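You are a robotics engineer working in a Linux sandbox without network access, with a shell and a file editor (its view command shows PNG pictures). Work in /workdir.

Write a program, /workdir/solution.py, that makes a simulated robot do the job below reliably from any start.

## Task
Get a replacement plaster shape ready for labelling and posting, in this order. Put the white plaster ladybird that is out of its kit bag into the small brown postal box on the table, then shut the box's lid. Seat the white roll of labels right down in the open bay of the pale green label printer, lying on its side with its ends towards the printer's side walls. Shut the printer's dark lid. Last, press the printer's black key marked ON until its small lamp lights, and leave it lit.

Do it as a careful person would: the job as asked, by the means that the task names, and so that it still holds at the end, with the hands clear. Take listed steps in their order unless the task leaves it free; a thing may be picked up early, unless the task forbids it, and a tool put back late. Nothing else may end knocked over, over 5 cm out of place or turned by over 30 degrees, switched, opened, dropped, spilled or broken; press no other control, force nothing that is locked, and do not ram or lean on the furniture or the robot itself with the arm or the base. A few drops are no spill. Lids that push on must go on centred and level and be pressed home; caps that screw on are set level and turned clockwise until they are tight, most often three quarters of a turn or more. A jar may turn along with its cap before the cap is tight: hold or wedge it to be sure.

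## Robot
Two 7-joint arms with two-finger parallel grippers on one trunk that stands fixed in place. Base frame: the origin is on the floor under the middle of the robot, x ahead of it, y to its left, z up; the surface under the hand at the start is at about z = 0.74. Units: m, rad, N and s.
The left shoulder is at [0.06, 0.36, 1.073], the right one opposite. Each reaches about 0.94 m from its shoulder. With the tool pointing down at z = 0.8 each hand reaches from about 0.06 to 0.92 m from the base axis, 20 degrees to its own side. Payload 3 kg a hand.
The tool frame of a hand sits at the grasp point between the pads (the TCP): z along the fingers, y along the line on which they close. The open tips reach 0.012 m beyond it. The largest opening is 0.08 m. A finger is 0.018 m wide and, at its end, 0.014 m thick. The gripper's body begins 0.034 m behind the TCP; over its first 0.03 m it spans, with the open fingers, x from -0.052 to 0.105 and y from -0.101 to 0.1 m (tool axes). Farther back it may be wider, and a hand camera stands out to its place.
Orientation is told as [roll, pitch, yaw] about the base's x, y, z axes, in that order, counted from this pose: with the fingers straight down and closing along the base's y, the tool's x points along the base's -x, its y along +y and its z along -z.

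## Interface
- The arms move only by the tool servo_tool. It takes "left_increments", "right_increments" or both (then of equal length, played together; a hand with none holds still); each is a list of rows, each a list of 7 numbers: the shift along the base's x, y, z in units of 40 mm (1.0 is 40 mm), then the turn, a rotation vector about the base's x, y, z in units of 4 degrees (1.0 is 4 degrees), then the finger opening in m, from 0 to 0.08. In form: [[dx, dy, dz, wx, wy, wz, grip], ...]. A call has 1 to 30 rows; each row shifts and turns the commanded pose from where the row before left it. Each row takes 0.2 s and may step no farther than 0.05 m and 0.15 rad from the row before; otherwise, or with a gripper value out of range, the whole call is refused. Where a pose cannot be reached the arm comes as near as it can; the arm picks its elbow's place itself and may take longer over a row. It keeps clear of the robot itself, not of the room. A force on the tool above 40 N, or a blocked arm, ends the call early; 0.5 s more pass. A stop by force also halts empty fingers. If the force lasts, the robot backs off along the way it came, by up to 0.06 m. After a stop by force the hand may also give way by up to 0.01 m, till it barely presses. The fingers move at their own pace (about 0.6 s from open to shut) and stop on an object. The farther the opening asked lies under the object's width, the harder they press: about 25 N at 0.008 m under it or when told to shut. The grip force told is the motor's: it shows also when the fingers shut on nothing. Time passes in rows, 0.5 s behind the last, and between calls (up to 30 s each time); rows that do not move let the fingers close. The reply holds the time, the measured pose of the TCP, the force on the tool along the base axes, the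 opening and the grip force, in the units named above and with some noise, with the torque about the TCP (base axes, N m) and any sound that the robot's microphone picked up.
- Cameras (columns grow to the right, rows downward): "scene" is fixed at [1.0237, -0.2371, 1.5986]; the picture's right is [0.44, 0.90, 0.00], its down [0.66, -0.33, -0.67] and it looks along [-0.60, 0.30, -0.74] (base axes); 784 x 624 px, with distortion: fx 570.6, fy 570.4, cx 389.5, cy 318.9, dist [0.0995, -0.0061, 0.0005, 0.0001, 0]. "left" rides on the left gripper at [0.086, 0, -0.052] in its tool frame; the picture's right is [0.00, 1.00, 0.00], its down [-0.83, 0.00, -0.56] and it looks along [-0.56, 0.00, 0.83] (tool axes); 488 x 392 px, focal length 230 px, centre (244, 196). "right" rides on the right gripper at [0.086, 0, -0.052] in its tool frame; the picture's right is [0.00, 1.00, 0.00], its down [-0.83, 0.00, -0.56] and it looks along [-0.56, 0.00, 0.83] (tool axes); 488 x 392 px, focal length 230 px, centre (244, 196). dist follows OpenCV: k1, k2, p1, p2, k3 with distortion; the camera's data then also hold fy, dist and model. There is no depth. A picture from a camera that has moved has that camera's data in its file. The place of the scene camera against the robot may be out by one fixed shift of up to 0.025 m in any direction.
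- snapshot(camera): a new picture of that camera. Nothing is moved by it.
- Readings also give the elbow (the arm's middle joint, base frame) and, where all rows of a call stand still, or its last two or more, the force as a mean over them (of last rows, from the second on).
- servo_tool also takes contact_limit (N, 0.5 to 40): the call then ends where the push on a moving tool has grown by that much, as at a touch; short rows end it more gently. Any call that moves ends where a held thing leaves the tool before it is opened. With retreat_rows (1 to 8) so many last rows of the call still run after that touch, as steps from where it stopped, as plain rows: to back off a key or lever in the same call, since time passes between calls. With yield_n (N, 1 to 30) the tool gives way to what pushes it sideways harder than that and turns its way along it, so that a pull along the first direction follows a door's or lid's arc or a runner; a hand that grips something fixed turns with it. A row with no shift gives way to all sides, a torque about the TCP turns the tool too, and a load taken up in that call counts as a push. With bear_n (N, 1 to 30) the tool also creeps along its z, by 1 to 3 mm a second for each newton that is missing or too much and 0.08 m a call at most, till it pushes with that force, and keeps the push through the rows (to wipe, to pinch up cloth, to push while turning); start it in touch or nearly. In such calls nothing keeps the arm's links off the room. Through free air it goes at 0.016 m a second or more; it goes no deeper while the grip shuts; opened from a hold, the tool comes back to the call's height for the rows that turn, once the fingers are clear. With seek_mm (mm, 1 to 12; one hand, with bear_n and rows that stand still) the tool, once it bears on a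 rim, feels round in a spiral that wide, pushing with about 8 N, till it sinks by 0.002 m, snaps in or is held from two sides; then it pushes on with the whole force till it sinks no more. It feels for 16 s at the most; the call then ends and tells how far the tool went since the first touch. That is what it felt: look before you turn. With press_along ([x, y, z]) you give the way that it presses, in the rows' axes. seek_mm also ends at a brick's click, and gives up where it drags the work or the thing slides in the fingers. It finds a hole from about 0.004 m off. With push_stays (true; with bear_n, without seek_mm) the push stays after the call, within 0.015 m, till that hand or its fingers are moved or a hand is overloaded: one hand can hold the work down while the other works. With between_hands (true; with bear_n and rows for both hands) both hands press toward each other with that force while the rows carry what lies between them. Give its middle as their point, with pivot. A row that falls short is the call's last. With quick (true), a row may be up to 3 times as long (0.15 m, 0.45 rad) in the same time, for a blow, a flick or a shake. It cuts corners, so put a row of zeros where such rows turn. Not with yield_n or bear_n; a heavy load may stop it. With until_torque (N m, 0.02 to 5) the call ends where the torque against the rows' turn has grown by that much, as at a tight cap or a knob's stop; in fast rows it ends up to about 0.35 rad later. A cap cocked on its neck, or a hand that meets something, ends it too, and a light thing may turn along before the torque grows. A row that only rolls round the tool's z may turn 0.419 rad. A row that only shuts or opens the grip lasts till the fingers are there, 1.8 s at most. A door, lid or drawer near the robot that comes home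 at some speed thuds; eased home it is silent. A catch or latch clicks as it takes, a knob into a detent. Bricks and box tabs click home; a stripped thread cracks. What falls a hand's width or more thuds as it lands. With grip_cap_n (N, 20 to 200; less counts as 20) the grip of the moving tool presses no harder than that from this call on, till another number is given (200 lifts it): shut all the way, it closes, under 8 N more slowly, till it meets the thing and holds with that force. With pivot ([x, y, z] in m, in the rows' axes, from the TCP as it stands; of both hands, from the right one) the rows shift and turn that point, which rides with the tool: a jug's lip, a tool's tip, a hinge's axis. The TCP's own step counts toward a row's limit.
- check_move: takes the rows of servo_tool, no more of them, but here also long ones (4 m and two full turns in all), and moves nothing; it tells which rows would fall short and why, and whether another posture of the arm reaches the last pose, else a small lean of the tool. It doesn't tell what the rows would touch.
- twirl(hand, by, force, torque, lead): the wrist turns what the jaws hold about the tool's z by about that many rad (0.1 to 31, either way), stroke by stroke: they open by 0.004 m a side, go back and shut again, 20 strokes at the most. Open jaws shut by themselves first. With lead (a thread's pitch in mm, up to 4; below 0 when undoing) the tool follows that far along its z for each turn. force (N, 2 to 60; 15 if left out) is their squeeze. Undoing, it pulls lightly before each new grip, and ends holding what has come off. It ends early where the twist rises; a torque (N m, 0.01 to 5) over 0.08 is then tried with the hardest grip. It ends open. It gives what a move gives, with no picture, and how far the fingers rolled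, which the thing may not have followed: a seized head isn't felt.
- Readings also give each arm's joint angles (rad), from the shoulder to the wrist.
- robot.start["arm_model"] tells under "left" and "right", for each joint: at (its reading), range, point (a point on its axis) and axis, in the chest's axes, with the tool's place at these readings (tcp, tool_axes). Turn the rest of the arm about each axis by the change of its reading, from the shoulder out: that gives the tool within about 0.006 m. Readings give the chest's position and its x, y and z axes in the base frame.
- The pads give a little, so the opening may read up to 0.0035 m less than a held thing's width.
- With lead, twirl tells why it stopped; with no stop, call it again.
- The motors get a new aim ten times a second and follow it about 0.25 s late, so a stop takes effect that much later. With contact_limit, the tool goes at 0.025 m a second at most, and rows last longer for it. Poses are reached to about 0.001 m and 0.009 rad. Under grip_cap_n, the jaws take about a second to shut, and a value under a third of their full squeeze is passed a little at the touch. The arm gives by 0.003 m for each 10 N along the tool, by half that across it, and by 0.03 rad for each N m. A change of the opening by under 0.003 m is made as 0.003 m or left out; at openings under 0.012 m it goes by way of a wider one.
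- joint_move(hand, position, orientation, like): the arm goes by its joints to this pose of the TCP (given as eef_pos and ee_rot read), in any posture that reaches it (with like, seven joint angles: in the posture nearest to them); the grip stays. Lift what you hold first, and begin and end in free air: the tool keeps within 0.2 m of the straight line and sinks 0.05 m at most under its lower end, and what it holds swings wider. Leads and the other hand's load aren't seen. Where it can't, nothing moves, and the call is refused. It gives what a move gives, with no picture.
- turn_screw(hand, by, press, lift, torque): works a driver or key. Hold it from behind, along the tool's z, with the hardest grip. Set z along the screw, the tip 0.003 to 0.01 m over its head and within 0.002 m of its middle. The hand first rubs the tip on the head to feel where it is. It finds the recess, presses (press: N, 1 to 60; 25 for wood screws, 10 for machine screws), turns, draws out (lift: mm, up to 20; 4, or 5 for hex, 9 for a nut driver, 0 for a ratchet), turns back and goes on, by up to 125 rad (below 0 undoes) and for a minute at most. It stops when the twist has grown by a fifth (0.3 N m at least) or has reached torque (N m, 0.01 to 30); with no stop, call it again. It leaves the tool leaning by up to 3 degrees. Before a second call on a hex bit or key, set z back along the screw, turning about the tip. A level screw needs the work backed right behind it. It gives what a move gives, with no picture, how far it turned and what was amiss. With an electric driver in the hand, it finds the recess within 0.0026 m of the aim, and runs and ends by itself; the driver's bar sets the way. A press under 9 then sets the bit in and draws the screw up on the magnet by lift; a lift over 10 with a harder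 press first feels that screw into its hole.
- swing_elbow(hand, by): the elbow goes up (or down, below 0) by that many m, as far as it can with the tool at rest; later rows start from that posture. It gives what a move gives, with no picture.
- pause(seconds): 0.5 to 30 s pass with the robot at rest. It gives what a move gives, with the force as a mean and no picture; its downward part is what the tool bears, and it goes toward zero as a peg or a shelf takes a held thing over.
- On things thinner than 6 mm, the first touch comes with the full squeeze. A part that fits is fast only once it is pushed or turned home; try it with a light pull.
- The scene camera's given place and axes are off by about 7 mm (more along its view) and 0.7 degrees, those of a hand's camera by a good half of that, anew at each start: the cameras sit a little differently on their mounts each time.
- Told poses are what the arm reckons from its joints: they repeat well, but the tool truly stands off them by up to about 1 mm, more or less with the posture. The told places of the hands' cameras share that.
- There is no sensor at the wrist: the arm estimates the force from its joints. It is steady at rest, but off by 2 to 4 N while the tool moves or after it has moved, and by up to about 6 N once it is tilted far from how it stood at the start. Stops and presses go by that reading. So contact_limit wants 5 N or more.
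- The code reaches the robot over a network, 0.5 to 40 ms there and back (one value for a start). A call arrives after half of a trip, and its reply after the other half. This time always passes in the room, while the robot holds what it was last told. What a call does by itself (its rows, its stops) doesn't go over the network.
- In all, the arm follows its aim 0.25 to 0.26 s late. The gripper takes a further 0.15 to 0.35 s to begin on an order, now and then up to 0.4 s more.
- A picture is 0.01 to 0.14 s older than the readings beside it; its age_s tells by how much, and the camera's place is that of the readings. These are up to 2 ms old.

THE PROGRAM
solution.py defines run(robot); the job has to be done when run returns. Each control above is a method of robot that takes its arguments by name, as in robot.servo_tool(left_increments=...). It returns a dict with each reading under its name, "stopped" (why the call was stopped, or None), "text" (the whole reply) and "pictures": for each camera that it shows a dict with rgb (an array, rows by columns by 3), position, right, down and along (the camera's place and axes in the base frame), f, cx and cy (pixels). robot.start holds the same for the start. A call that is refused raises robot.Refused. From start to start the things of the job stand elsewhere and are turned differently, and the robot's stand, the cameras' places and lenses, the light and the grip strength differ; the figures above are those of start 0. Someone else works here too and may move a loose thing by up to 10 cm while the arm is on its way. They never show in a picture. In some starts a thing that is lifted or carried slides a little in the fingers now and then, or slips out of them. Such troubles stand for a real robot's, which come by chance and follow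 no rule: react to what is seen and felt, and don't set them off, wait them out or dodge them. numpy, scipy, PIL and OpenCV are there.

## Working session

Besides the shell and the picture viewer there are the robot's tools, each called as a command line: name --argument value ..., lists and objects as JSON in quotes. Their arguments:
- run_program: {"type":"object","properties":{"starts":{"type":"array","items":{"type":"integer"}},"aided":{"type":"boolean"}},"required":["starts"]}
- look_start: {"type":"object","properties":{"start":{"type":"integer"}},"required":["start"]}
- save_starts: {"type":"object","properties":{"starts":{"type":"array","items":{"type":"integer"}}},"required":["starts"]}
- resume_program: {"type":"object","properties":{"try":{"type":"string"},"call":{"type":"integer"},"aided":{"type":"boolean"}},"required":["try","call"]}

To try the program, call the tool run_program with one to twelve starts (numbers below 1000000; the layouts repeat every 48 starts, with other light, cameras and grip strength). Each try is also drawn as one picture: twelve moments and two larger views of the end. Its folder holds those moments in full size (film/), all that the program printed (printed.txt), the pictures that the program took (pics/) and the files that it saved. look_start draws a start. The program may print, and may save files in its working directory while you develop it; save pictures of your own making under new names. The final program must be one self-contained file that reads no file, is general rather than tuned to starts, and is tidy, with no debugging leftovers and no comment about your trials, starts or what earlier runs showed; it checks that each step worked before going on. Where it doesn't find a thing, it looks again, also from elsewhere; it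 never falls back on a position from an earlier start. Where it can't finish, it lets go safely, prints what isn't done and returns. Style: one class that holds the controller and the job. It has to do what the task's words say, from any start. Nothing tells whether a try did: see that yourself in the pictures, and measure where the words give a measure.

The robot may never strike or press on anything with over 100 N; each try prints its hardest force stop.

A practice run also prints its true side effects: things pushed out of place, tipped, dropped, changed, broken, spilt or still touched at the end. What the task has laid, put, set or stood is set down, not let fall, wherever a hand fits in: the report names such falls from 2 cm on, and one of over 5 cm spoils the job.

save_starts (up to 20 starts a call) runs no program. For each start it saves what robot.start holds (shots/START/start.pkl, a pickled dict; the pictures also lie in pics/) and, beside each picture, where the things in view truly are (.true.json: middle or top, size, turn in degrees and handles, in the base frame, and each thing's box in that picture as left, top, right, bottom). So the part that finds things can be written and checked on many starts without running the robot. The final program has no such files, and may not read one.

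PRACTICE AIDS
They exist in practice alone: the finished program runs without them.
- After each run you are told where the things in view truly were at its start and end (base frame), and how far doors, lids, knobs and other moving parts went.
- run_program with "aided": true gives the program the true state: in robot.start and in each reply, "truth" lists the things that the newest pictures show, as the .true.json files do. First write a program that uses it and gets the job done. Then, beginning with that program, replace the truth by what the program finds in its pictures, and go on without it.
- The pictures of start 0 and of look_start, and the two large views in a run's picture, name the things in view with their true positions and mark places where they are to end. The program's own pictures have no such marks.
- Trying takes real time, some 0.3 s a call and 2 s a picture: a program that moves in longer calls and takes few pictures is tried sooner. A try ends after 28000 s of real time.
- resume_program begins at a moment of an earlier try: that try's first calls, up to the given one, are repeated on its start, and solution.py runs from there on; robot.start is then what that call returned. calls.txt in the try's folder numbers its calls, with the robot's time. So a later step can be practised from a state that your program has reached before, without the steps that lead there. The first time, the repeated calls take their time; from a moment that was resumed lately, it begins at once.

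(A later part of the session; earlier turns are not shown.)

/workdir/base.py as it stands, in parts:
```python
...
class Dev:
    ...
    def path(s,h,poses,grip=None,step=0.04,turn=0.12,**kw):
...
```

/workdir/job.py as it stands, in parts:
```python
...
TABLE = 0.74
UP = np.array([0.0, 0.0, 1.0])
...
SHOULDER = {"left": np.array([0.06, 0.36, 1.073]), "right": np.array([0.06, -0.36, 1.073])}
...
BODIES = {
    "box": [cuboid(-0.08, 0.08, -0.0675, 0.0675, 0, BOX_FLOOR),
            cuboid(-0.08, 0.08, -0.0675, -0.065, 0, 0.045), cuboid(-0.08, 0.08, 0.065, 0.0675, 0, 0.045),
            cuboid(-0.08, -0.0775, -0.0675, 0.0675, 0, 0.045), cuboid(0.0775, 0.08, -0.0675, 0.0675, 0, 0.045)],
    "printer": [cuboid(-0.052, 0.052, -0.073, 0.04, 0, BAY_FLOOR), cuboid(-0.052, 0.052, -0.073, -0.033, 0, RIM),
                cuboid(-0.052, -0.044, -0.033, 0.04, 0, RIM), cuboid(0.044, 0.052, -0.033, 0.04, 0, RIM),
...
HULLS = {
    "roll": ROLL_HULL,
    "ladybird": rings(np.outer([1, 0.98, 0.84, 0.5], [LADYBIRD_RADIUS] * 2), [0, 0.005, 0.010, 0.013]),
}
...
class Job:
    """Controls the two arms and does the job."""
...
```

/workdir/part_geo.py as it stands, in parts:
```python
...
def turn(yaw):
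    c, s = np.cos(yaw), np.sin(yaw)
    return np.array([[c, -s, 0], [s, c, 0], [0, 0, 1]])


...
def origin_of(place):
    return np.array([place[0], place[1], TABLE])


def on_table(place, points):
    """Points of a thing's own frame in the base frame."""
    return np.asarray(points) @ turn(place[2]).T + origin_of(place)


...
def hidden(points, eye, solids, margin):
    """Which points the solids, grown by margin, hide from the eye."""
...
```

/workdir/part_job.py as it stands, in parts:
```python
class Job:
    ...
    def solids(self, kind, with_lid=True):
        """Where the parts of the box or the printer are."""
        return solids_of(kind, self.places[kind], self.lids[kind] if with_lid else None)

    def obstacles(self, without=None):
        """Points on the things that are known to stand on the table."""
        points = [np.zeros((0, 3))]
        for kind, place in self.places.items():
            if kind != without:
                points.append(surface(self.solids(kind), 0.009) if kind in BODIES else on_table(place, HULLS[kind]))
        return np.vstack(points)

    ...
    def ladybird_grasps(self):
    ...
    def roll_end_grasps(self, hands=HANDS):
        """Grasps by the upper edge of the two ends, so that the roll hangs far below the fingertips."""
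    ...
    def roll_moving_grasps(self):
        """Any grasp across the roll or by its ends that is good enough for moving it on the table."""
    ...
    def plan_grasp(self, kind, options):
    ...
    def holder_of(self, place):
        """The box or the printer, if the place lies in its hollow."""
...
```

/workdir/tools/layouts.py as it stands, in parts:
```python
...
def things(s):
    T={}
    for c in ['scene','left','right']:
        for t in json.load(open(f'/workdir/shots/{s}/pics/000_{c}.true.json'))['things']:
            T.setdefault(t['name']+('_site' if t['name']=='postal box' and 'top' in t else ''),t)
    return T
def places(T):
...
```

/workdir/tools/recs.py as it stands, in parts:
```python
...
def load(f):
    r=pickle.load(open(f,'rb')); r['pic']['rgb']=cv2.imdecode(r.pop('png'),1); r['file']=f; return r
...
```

View /workdir/runs/011_start10/film.png

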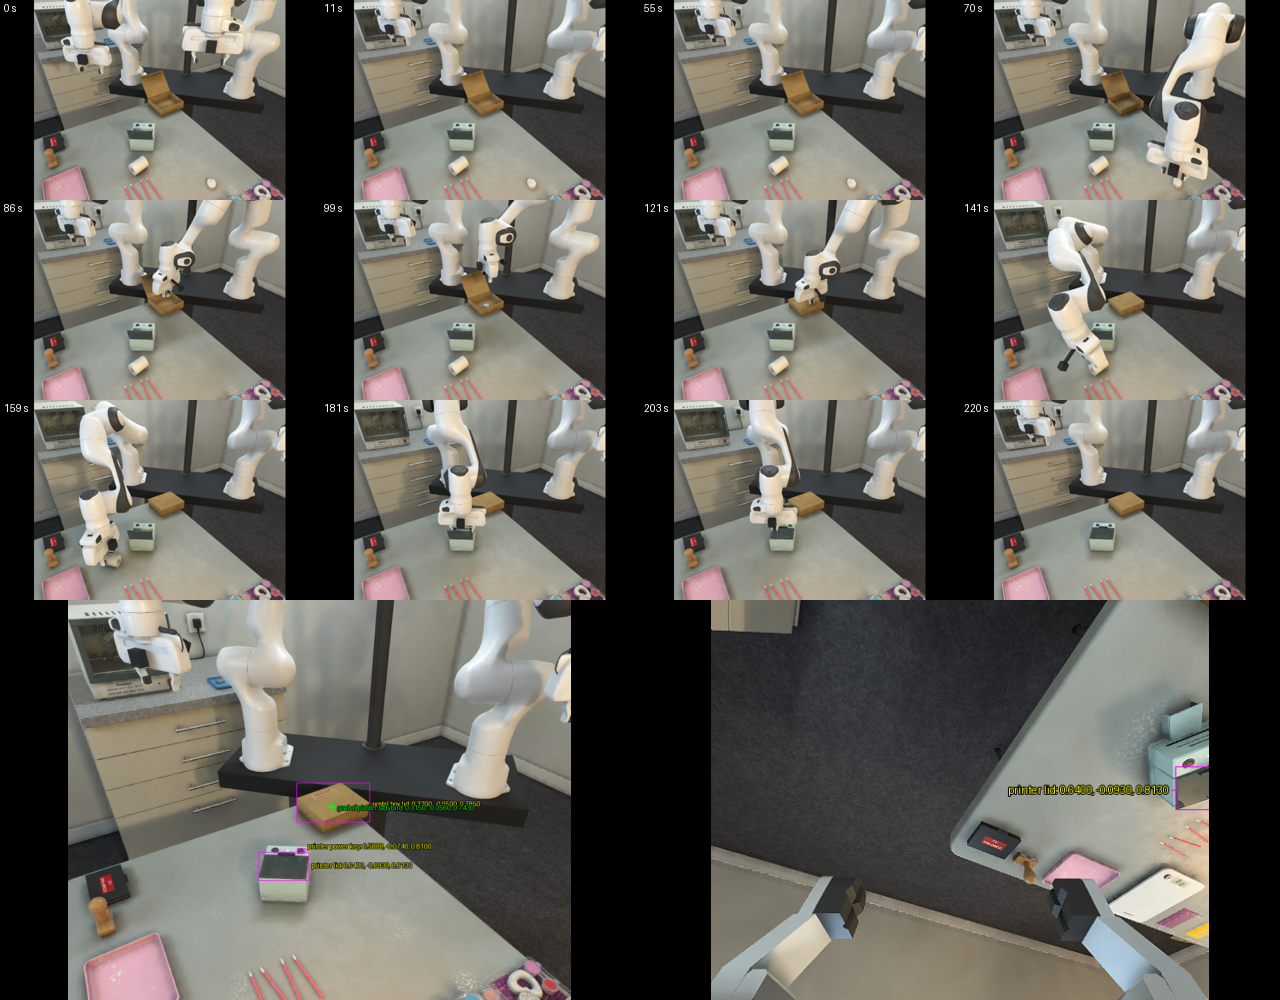

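```bash
cd /workdir && cat runs/011_start10/log.txt | cut -c1-130; cp job.py solution_backup1.py
```

```text
.find p0 t15 printer search/find_things 0.89 [ 0.64 -0.09  4.9 ] err 3.8 moved 0
.find p1 t15 printer search/find_things 0.95 [ 0.64  -0.091  4.909] err 3.4 moved 0
.find p2 t15 printer search/find_things None  err 0.0 moved 0
.find p3 t15 printer search/find_things 0.88 [ 0.637 -0.09   4.892] err 4.2 moved 0
.find p0 t15 box search/find_things 0.83 [ 0.314 -0.055  2.423] err 4.9 moved 0
.find p1 t15 box search/find_things None  err 0.0 moved 0
.find p2 t15 box search/find_things 0.77 [ 0.311 -0.055  2.408] err 4.0 moved 0
.find p3 t15 box search/find_things None  err 0.0 moved 0
.find p0 t15 roll search/find_things 0.53 [ 0.743 -0.495  0.763] err 431.1 moved 0
.find p1 t15 roll search/find_things 0.86 [ 0.775 -0.064  2.559] err 4.1 moved 0
.find p2 t15 roll search/find_things None  err 0.0 moved 0
.find p3 t15 roll search/find_things 0.73 [ 0.789 -0.076  2.58 ] err 17.9 moved 0
.find p0 t15 ladybird search/find_things None  err 0.0 moved 0
.find p1 t15 ladybird search/find_things 0.87 [0.771 0.225 0.   ] err 6.7 moved 0
.find p2 t15 ladybird search/find_things 0.69 [0.776 0.219 0.   ] err 6.6 moved 0
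.find p3 t15 ladybird search/find_things 0.97 [0.769 0.219 0.   ] err 1.3 moved 0
.find p4 t46 box watch/inspect/find_things 1.15 [ 0.308 -0.058  2.41 ] err 3.1 moved 7
.find p5 t47 box watch/inspect/find_things 1.16 [ 0.308 -0.059  2.41 ] err 2.8 moved 0
.find p6 t50 printer watch/inspect/find_things 1.00 [ 0.639 -0.093  4.885] err 1.2 moved 3
.find p7 t60 roll watch/inspect/find_things 1.13 [ 0.775 -0.067  2.571] err 1.8 moved 3
Done: find the things
.find p8 t68 ladybird watch/inspect/pack_ladybird 1.22 [0.769 0.217 0.   ] err 0.7 moved 2
  find p9 t70 ladybird watch/recheck/pick 1.17 [0.766 0.227 0.   ] err 13.7 moved 10
  find p10 t71 ladybird watch/recheck/pick 0.91 [0.748 0.266 0.   ] err 0.1 moved 43
.find p11 t72 ladybird watch/recheck/pick 1.15 [0.748 0.266 0.   ] err 0.1 moved 0
.find p12 t74 ladybird watch/recheck/pick 1.17 [0.749 0.265 0.   ] err 1.2 moved 1
.find p13 t77 ladybird close_on/pick/pack_ladybird 0.91 [0.748 0.266 0.   ] err 0.4 moved 1
.find p14 t86 box watch/recheck/set_into 0.97 [ 0.309 -0.06   2.399] err 1.8 moved 2
touch box -0.0008
.find p15 t99 ladybird watch/inspect/pack_ladybird 1.24 [ 0.316 -0.053  2.399] err 0.4 moved 2
Done: put the ladybird into the box
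.find p16 t101 box watch/inspect/shut_lid 1.15 [ 0.308 -0.059  2.409] err 2.7 moved 1
.find p17 t105 box shut_lid None  err 0.0 moved 0
touch lid box 0.0003 thud
.find p18 t125 box watch/inspect/shut_lid 1.24 [ 0.314 -0.052  2.401] err 3.9 moved 9
.find p19 t126 box watch/inspect/shut_lid 1.24 [ 0.315 -0.052  2.402] err 4.0 moved 0
Done: shut the box
.find p20 t134 roll watch/inspect/load_roll 1.13 [ 0.775 -0.067  2.571] err 1.8 moved 0
  move_roll [ 0.775 -0.067  2.571]
.find p21 t141 roll watch/recheck/pick 1.23 [ 0.773 -0.068  2.573] err 0.3 moved 2
.find p22 t145 roll close_on/pick/move_roll 1.09 [ 0.774 -0.068  2.58 ] err 1.0 moved 1
.find p23 t165 roll watch/inspect/load_roll 1.24 [ 0.771 -0.185  1.536] err 1.9 moved 2
.find p24 t166 roll watch/recheck/pick 1.23 [ 0.771 -0.185  1.531] err 1.2 moved 1
.find p25 t169 roll close_on/pick/load_roll 1.02 [ 0.771 -0.185  1.532] err 1.5 moved 1
.find p26 t177 printer watch/recheck/set_into 0.89 [ 0.64  -0.093  4.905] err 1.5 moved 2
touch printer 0.0009
.find p27 t188 roll watch/inspect/load_roll 1.24 [ 0.644 -0.091  4.912] err 1.2 moved 4
Done: seat the roll in the printer
.find p28 t190 printer watch/inspect/shut_lid 1.11 [ 0.64  -0.092  4.906] err 1.9 moved 1
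.find p29 t192 printer shut_lid None  err 0.0 moved 0
touch lid printer 0.0010 thudclick
.find p30 t205 printer watch/inspect/shut_lid 1.12 [ 0.639 -0.092  4.912] err 1.3 moved 1
Done: shut the printer
.find p31 t208 printer watch/recheck/switch_on 1.03 [ 0.639 -0.091  4.911] err 1.8 moved 1
touch key -0.0006 thudclickclick
.find p32 t217 printer watch/inspect/switch_on 1.15 [ 0.639 -0.092  4.912] err 1.3 moved 1
Done: switch the printer on
```

```bash
cd /workdir && cat runs/009_start3/printed.txt | cut -c1-200 | head -12; grep -h moved runs/009_start0/log.txt runs/010_*/log.txt | cut -c1-120; cat tools/plantest.py | head -50; python3 - <<'E'
import sys; sys.path[:0]=['/workdir','/workdir/tools']
from data import *
L=[]
for s in range(48):
    P=places(things(s))
    for k in HULLS: L.append((round(min(np.linalg.norm(P[k][:2]-S[:2]) for S in SHOULDER.values()),3),s,k,P[k][:2],round(np.linalg.norm(P[k][:2]),3)))
for l in sorted(L,key=lambda l:-l[0])[:12]: print(l)
E
```

```text
Done: find the things
  STOP t48 touch stopped in row 11 (left hand): the force on the tool changed by as much as was asked; the commanded pose now lies on the row's line, as far along as t [ 4.810e-01 -1.650e-01  7.580e-0
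floor touch -0.0015000000000000568
Done: put the ladybird into the box
  STOP t75 touch stopped in row 11 (left hand): the force on the tool changed by as much as was asked; the commanded pose now lies on the row's line, as far along as t [ 0.523 -0.172  0.8   -0.173  0.
lid touch -0.000200000000000089 
Done: shut the box
  tilted {'name': 'label roll', 'centre': [0.911, -0.007, 0.764], 'size': [0.064, 0.047, 0.047], 'yaw': 180.0, 'tilt': 44, 'foot_top_z': [0.731, 0.797]}
  moved t88 roll [0.084 0.004 0.087] pick
  tilted {'name': 'label roll', 'centre': [0.911, -0.007, 0.764], 'size': [0.064, 0.047, 0.047], 'yaw': 180.0, 'tilt': 44, 'foot_top_z': [0.731, 0.797]}
Stopped: no hand can grasp the roll where it lies. Not done: seat the roll in the printer; shut the printer; switch the printer on.
  moved t92 roll [-0.027 -0.051 -1.449] inspect
  moved t116 roll [-0.044  0.009  0.244] pick
  moved t117 roll [-0.024  0.011  0.017] pick
  moved t148 printer [-0.006 -0.002  6.248] inspect
  moved t57 ladybird [ 0.004 -0.006  0.489] inspect
  moved t142 roll [-0.006 -0.001 -3.142] inspect
  moved t105 roll [-0.003  0.008  3.142] inspect
import sys,pickle,time; sys.path[:0]=['/workdir','/workdir/tools']
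from job import *; from layouts import *
def f(o):
    if o is None: return 'NONE'
    return '%s l%2d t%+.1f c%.1f'%(o.hand[0],round(np.linalg.norm(o.pose[4:])/DEG),arm_shape(o.hand,o.pose)[3],o.total)
for s in (map(int,sys.argv[1:]) if sys.argv[1:] else range(48)):
    t0=time.time()
    j=Job(SimpleNamespace(start=pickle.load(open(f'shots/{s}/start.pkl','rb')))); j.places=places(things(s))
    g=j.plan_grasp('ladybird',j.ladybird_grasps()); b=g and j.plan_into_box(g.hand,np.arcsin(tool_axes(g.pose)[2,0]))
    if not g or g.total>5:
        r0=j.places.pop('roll'); print('   without roll',f(j.plan_grasp('ladybird',j.ladybird_grasps()))); j.places['roll']=r0
    del j.places['ladybird']
    l=j.plan_lid('box'); j.lids['box']=0
    bay={h:j.plan_into_bay([h]) for h in HANDS}; hs=[h for h in HANDS if bay[h]]
    r=j.plan_grasp('roll',j.roll_end_grasps(hs)); w=None if r else j.plan_grasp('roll',j.roll_moving_grasps()); del j.places['roll']
    p=j.plan_lid('printer'); j.lids['printer']=0; k=j.plan_key()
    print(s,'bug',f(g),'in',f(b),'lid',f(l),'| bay',f(bay['left']),f(bay['right']),'roll',f(r),'' if r else f(w),'| lid',f(p),'key',f(k),'%.0fs'%(time.time()-t0),flush=True)
(np.float64(0.894), 34, 'roll', array([0.906, 0.072]), np.float64(0.909))
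(np.float64(0.885), 8, 'roll', array([0.91 , 0.113]), np.float64(0.917))
(np.float64(0.877), 46, 'roll', array([0.892, 0.083]), np.float64(0.896))
(np.float64(0.874), 18, 'roll', array([0.898, 0.113]), np.float64(0.905))
(np.float64(0.87), 33, 'roll', array([0.867, 0.034]), np.float64(0.868))
(np.float64(0.86), 41, 'roll', array([ 0.873, -0.081]), np.float64(0.877))
(np.float64(0.854), 26, 'roll', array([0.883, 0.132]), np.float64(0.893))
(np.float64(0.85), 23, 'ladybird', array([0.895, 0.203]), np.float64(0.918))
(np.float64(0.843), 3, 'roll', array([ 0.827, -0.011]), np.float64(0.827))
(np.float64(0.839), 11, 'ladybird', array([0.881, 0.185]), np.float64(0.9))
(np.float64(0.837), 45, 'roll', array([ 0.856, -0.1  ]), np.float64(0.862))
(np.float64(0.833), 25, 'ladybird', array([0.871, 0.172]), np.float64(0.888))grep: runs/009_start0/log.txt: No such file or directory
```

```bash
cd /workdir && cat > tools/mc.py <<'E'
"""Monte Carlo: which disturbed places have no plan?"""
import sys,pickle,time; sys.path[:0]=['/workdir','/workdir/tools']
from data import *; import multiprocessing as mp
def mk(s):
    j=Job(SimpleNamespace(start=pickle.load(open(f'shots/{s}/start.pkl','rb')))); j.places=places(things(s)); return j
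def do(a):
    s,k,seed=a; j=mk(s); rng=np.random.default_rng(seed)
    if k=='roll': del j.places['ladybird']; j.lids['box']=0
    old=j.places[k]; pts=j.obstacles(without=k); pts=pts[pts[:,2]<TABLE+.08]
    for _ in range(200):
        d=rng.uniform(.04,.1)*turn(rng.uniform(0,7))[:2,0]; q=old+[*d,rng.uniform(-.6,.6)]
        h=on_table(q,HULLS[k])
        if np.linalg.norm(q[:2])<.92 and q[1]<q[0]-.36 and np.linalg.norm(h[::3,None,:2]-pts[:,:2],axis=-1).min()>.012 and not j.holder_of(q) and not hidden(h,origin_of(q)+UP,[(c,np.r_[hh[:2],.03],ax) for n in BODIES for c,hh,ax in j.solids(n)[:1]],0).any(): break
    else: return None
    j.places[k]=q
    if k=='ladybird':
        g=j.plan_grasp(k,j.ladybird_grasps()); r='ok'
        if not g: del j.places['roll']; r='roll' if j.plan_grasp(k,j.ladybird_grasps()) else 'NONE'
    else:
        r='ok' if j.plan_grasp(k,j.roll_end_grasps()) else 'move' if j.plan_grasp(k,j.roll_moving_grasps()) else 'NONE'
    return s,k,r,q,min(np.linalg.norm(q[:2]-S[:2]) for S in SHOULDER.values())
if __name__=='__main__':
    with mp.Pool(2) as p: R=[r for r in p.map(do,[(s,k,s*100+i) for s in range(48) for k in HULLS for i in range(6)]) if r]
    pickle.dump(R,open('v/mc.pkl','wb'))
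    import collections; print(collections.Counter((r[1],r[2]) for r in R))
    for r in R:
        if r[2]=='NONE': print(r[0],r[1],r[3],'%.3f'%r[4])
E
time OMP_NUM_THREADS=1 python3 tools/mc.py
```

```text
Counter({('ladybird', 'ok'): 274, ('roll', 'ok'): 235, ('roll', 'move'): 42, ('roll', 'NONE'): 11, ('ladybird', 'NONE'): 10, ('ladybird', 'roll'): 4})
3 roll [ 0.901 -0.01   2.914] 0.911
4 ladybird [ 0.549  0.011 -2.577] 0.600
4 ladybird [ 0.552  0.019 -3.382] 0.599
6 ladybird [ 0.606  0.093 -1.821] 0.608
8 roll [0.877 0.049 1.346] 0.874
8 roll [0.908 0.031 1.039] 0.909
11 ladybird [0.907 0.138 0.151] 0.875
13 ladybird [0.61  0.067 1.796] 0.623
24 ladybird [0.832 0.159 3.24 ] 0.798
24 ladybird [0.884 0.203 3.67 ] 0.839
28 roll [ 0.896  0.051 -0.506] 0.891
28 roll [ 0.899  0.049 -1.19 ] 0.894
33 roll [ 0.914 -0.038  1.447] 0.913
34 roll [ 0.919  0.011 -1.296] 0.927
36 roll [ 0.848  0.032 -1.703] 0.853
41 roll [ 0.836 -0.141  0.387] 0.807
41 roll [ 0.913 -0.025  0.266] 0.916
41 roll [ 0.819 -0.103  0.618] 0.802
45 ladybird [ 0.887  0.067 -0.801] 0.877
45 ladybird [ 0.904  0.055 -0.603] 0.898
47 ladybird [0.901 0.095 0.408] 0.882
real	1m3.719s
user	1m59.294s
sys	0m1.171s
```

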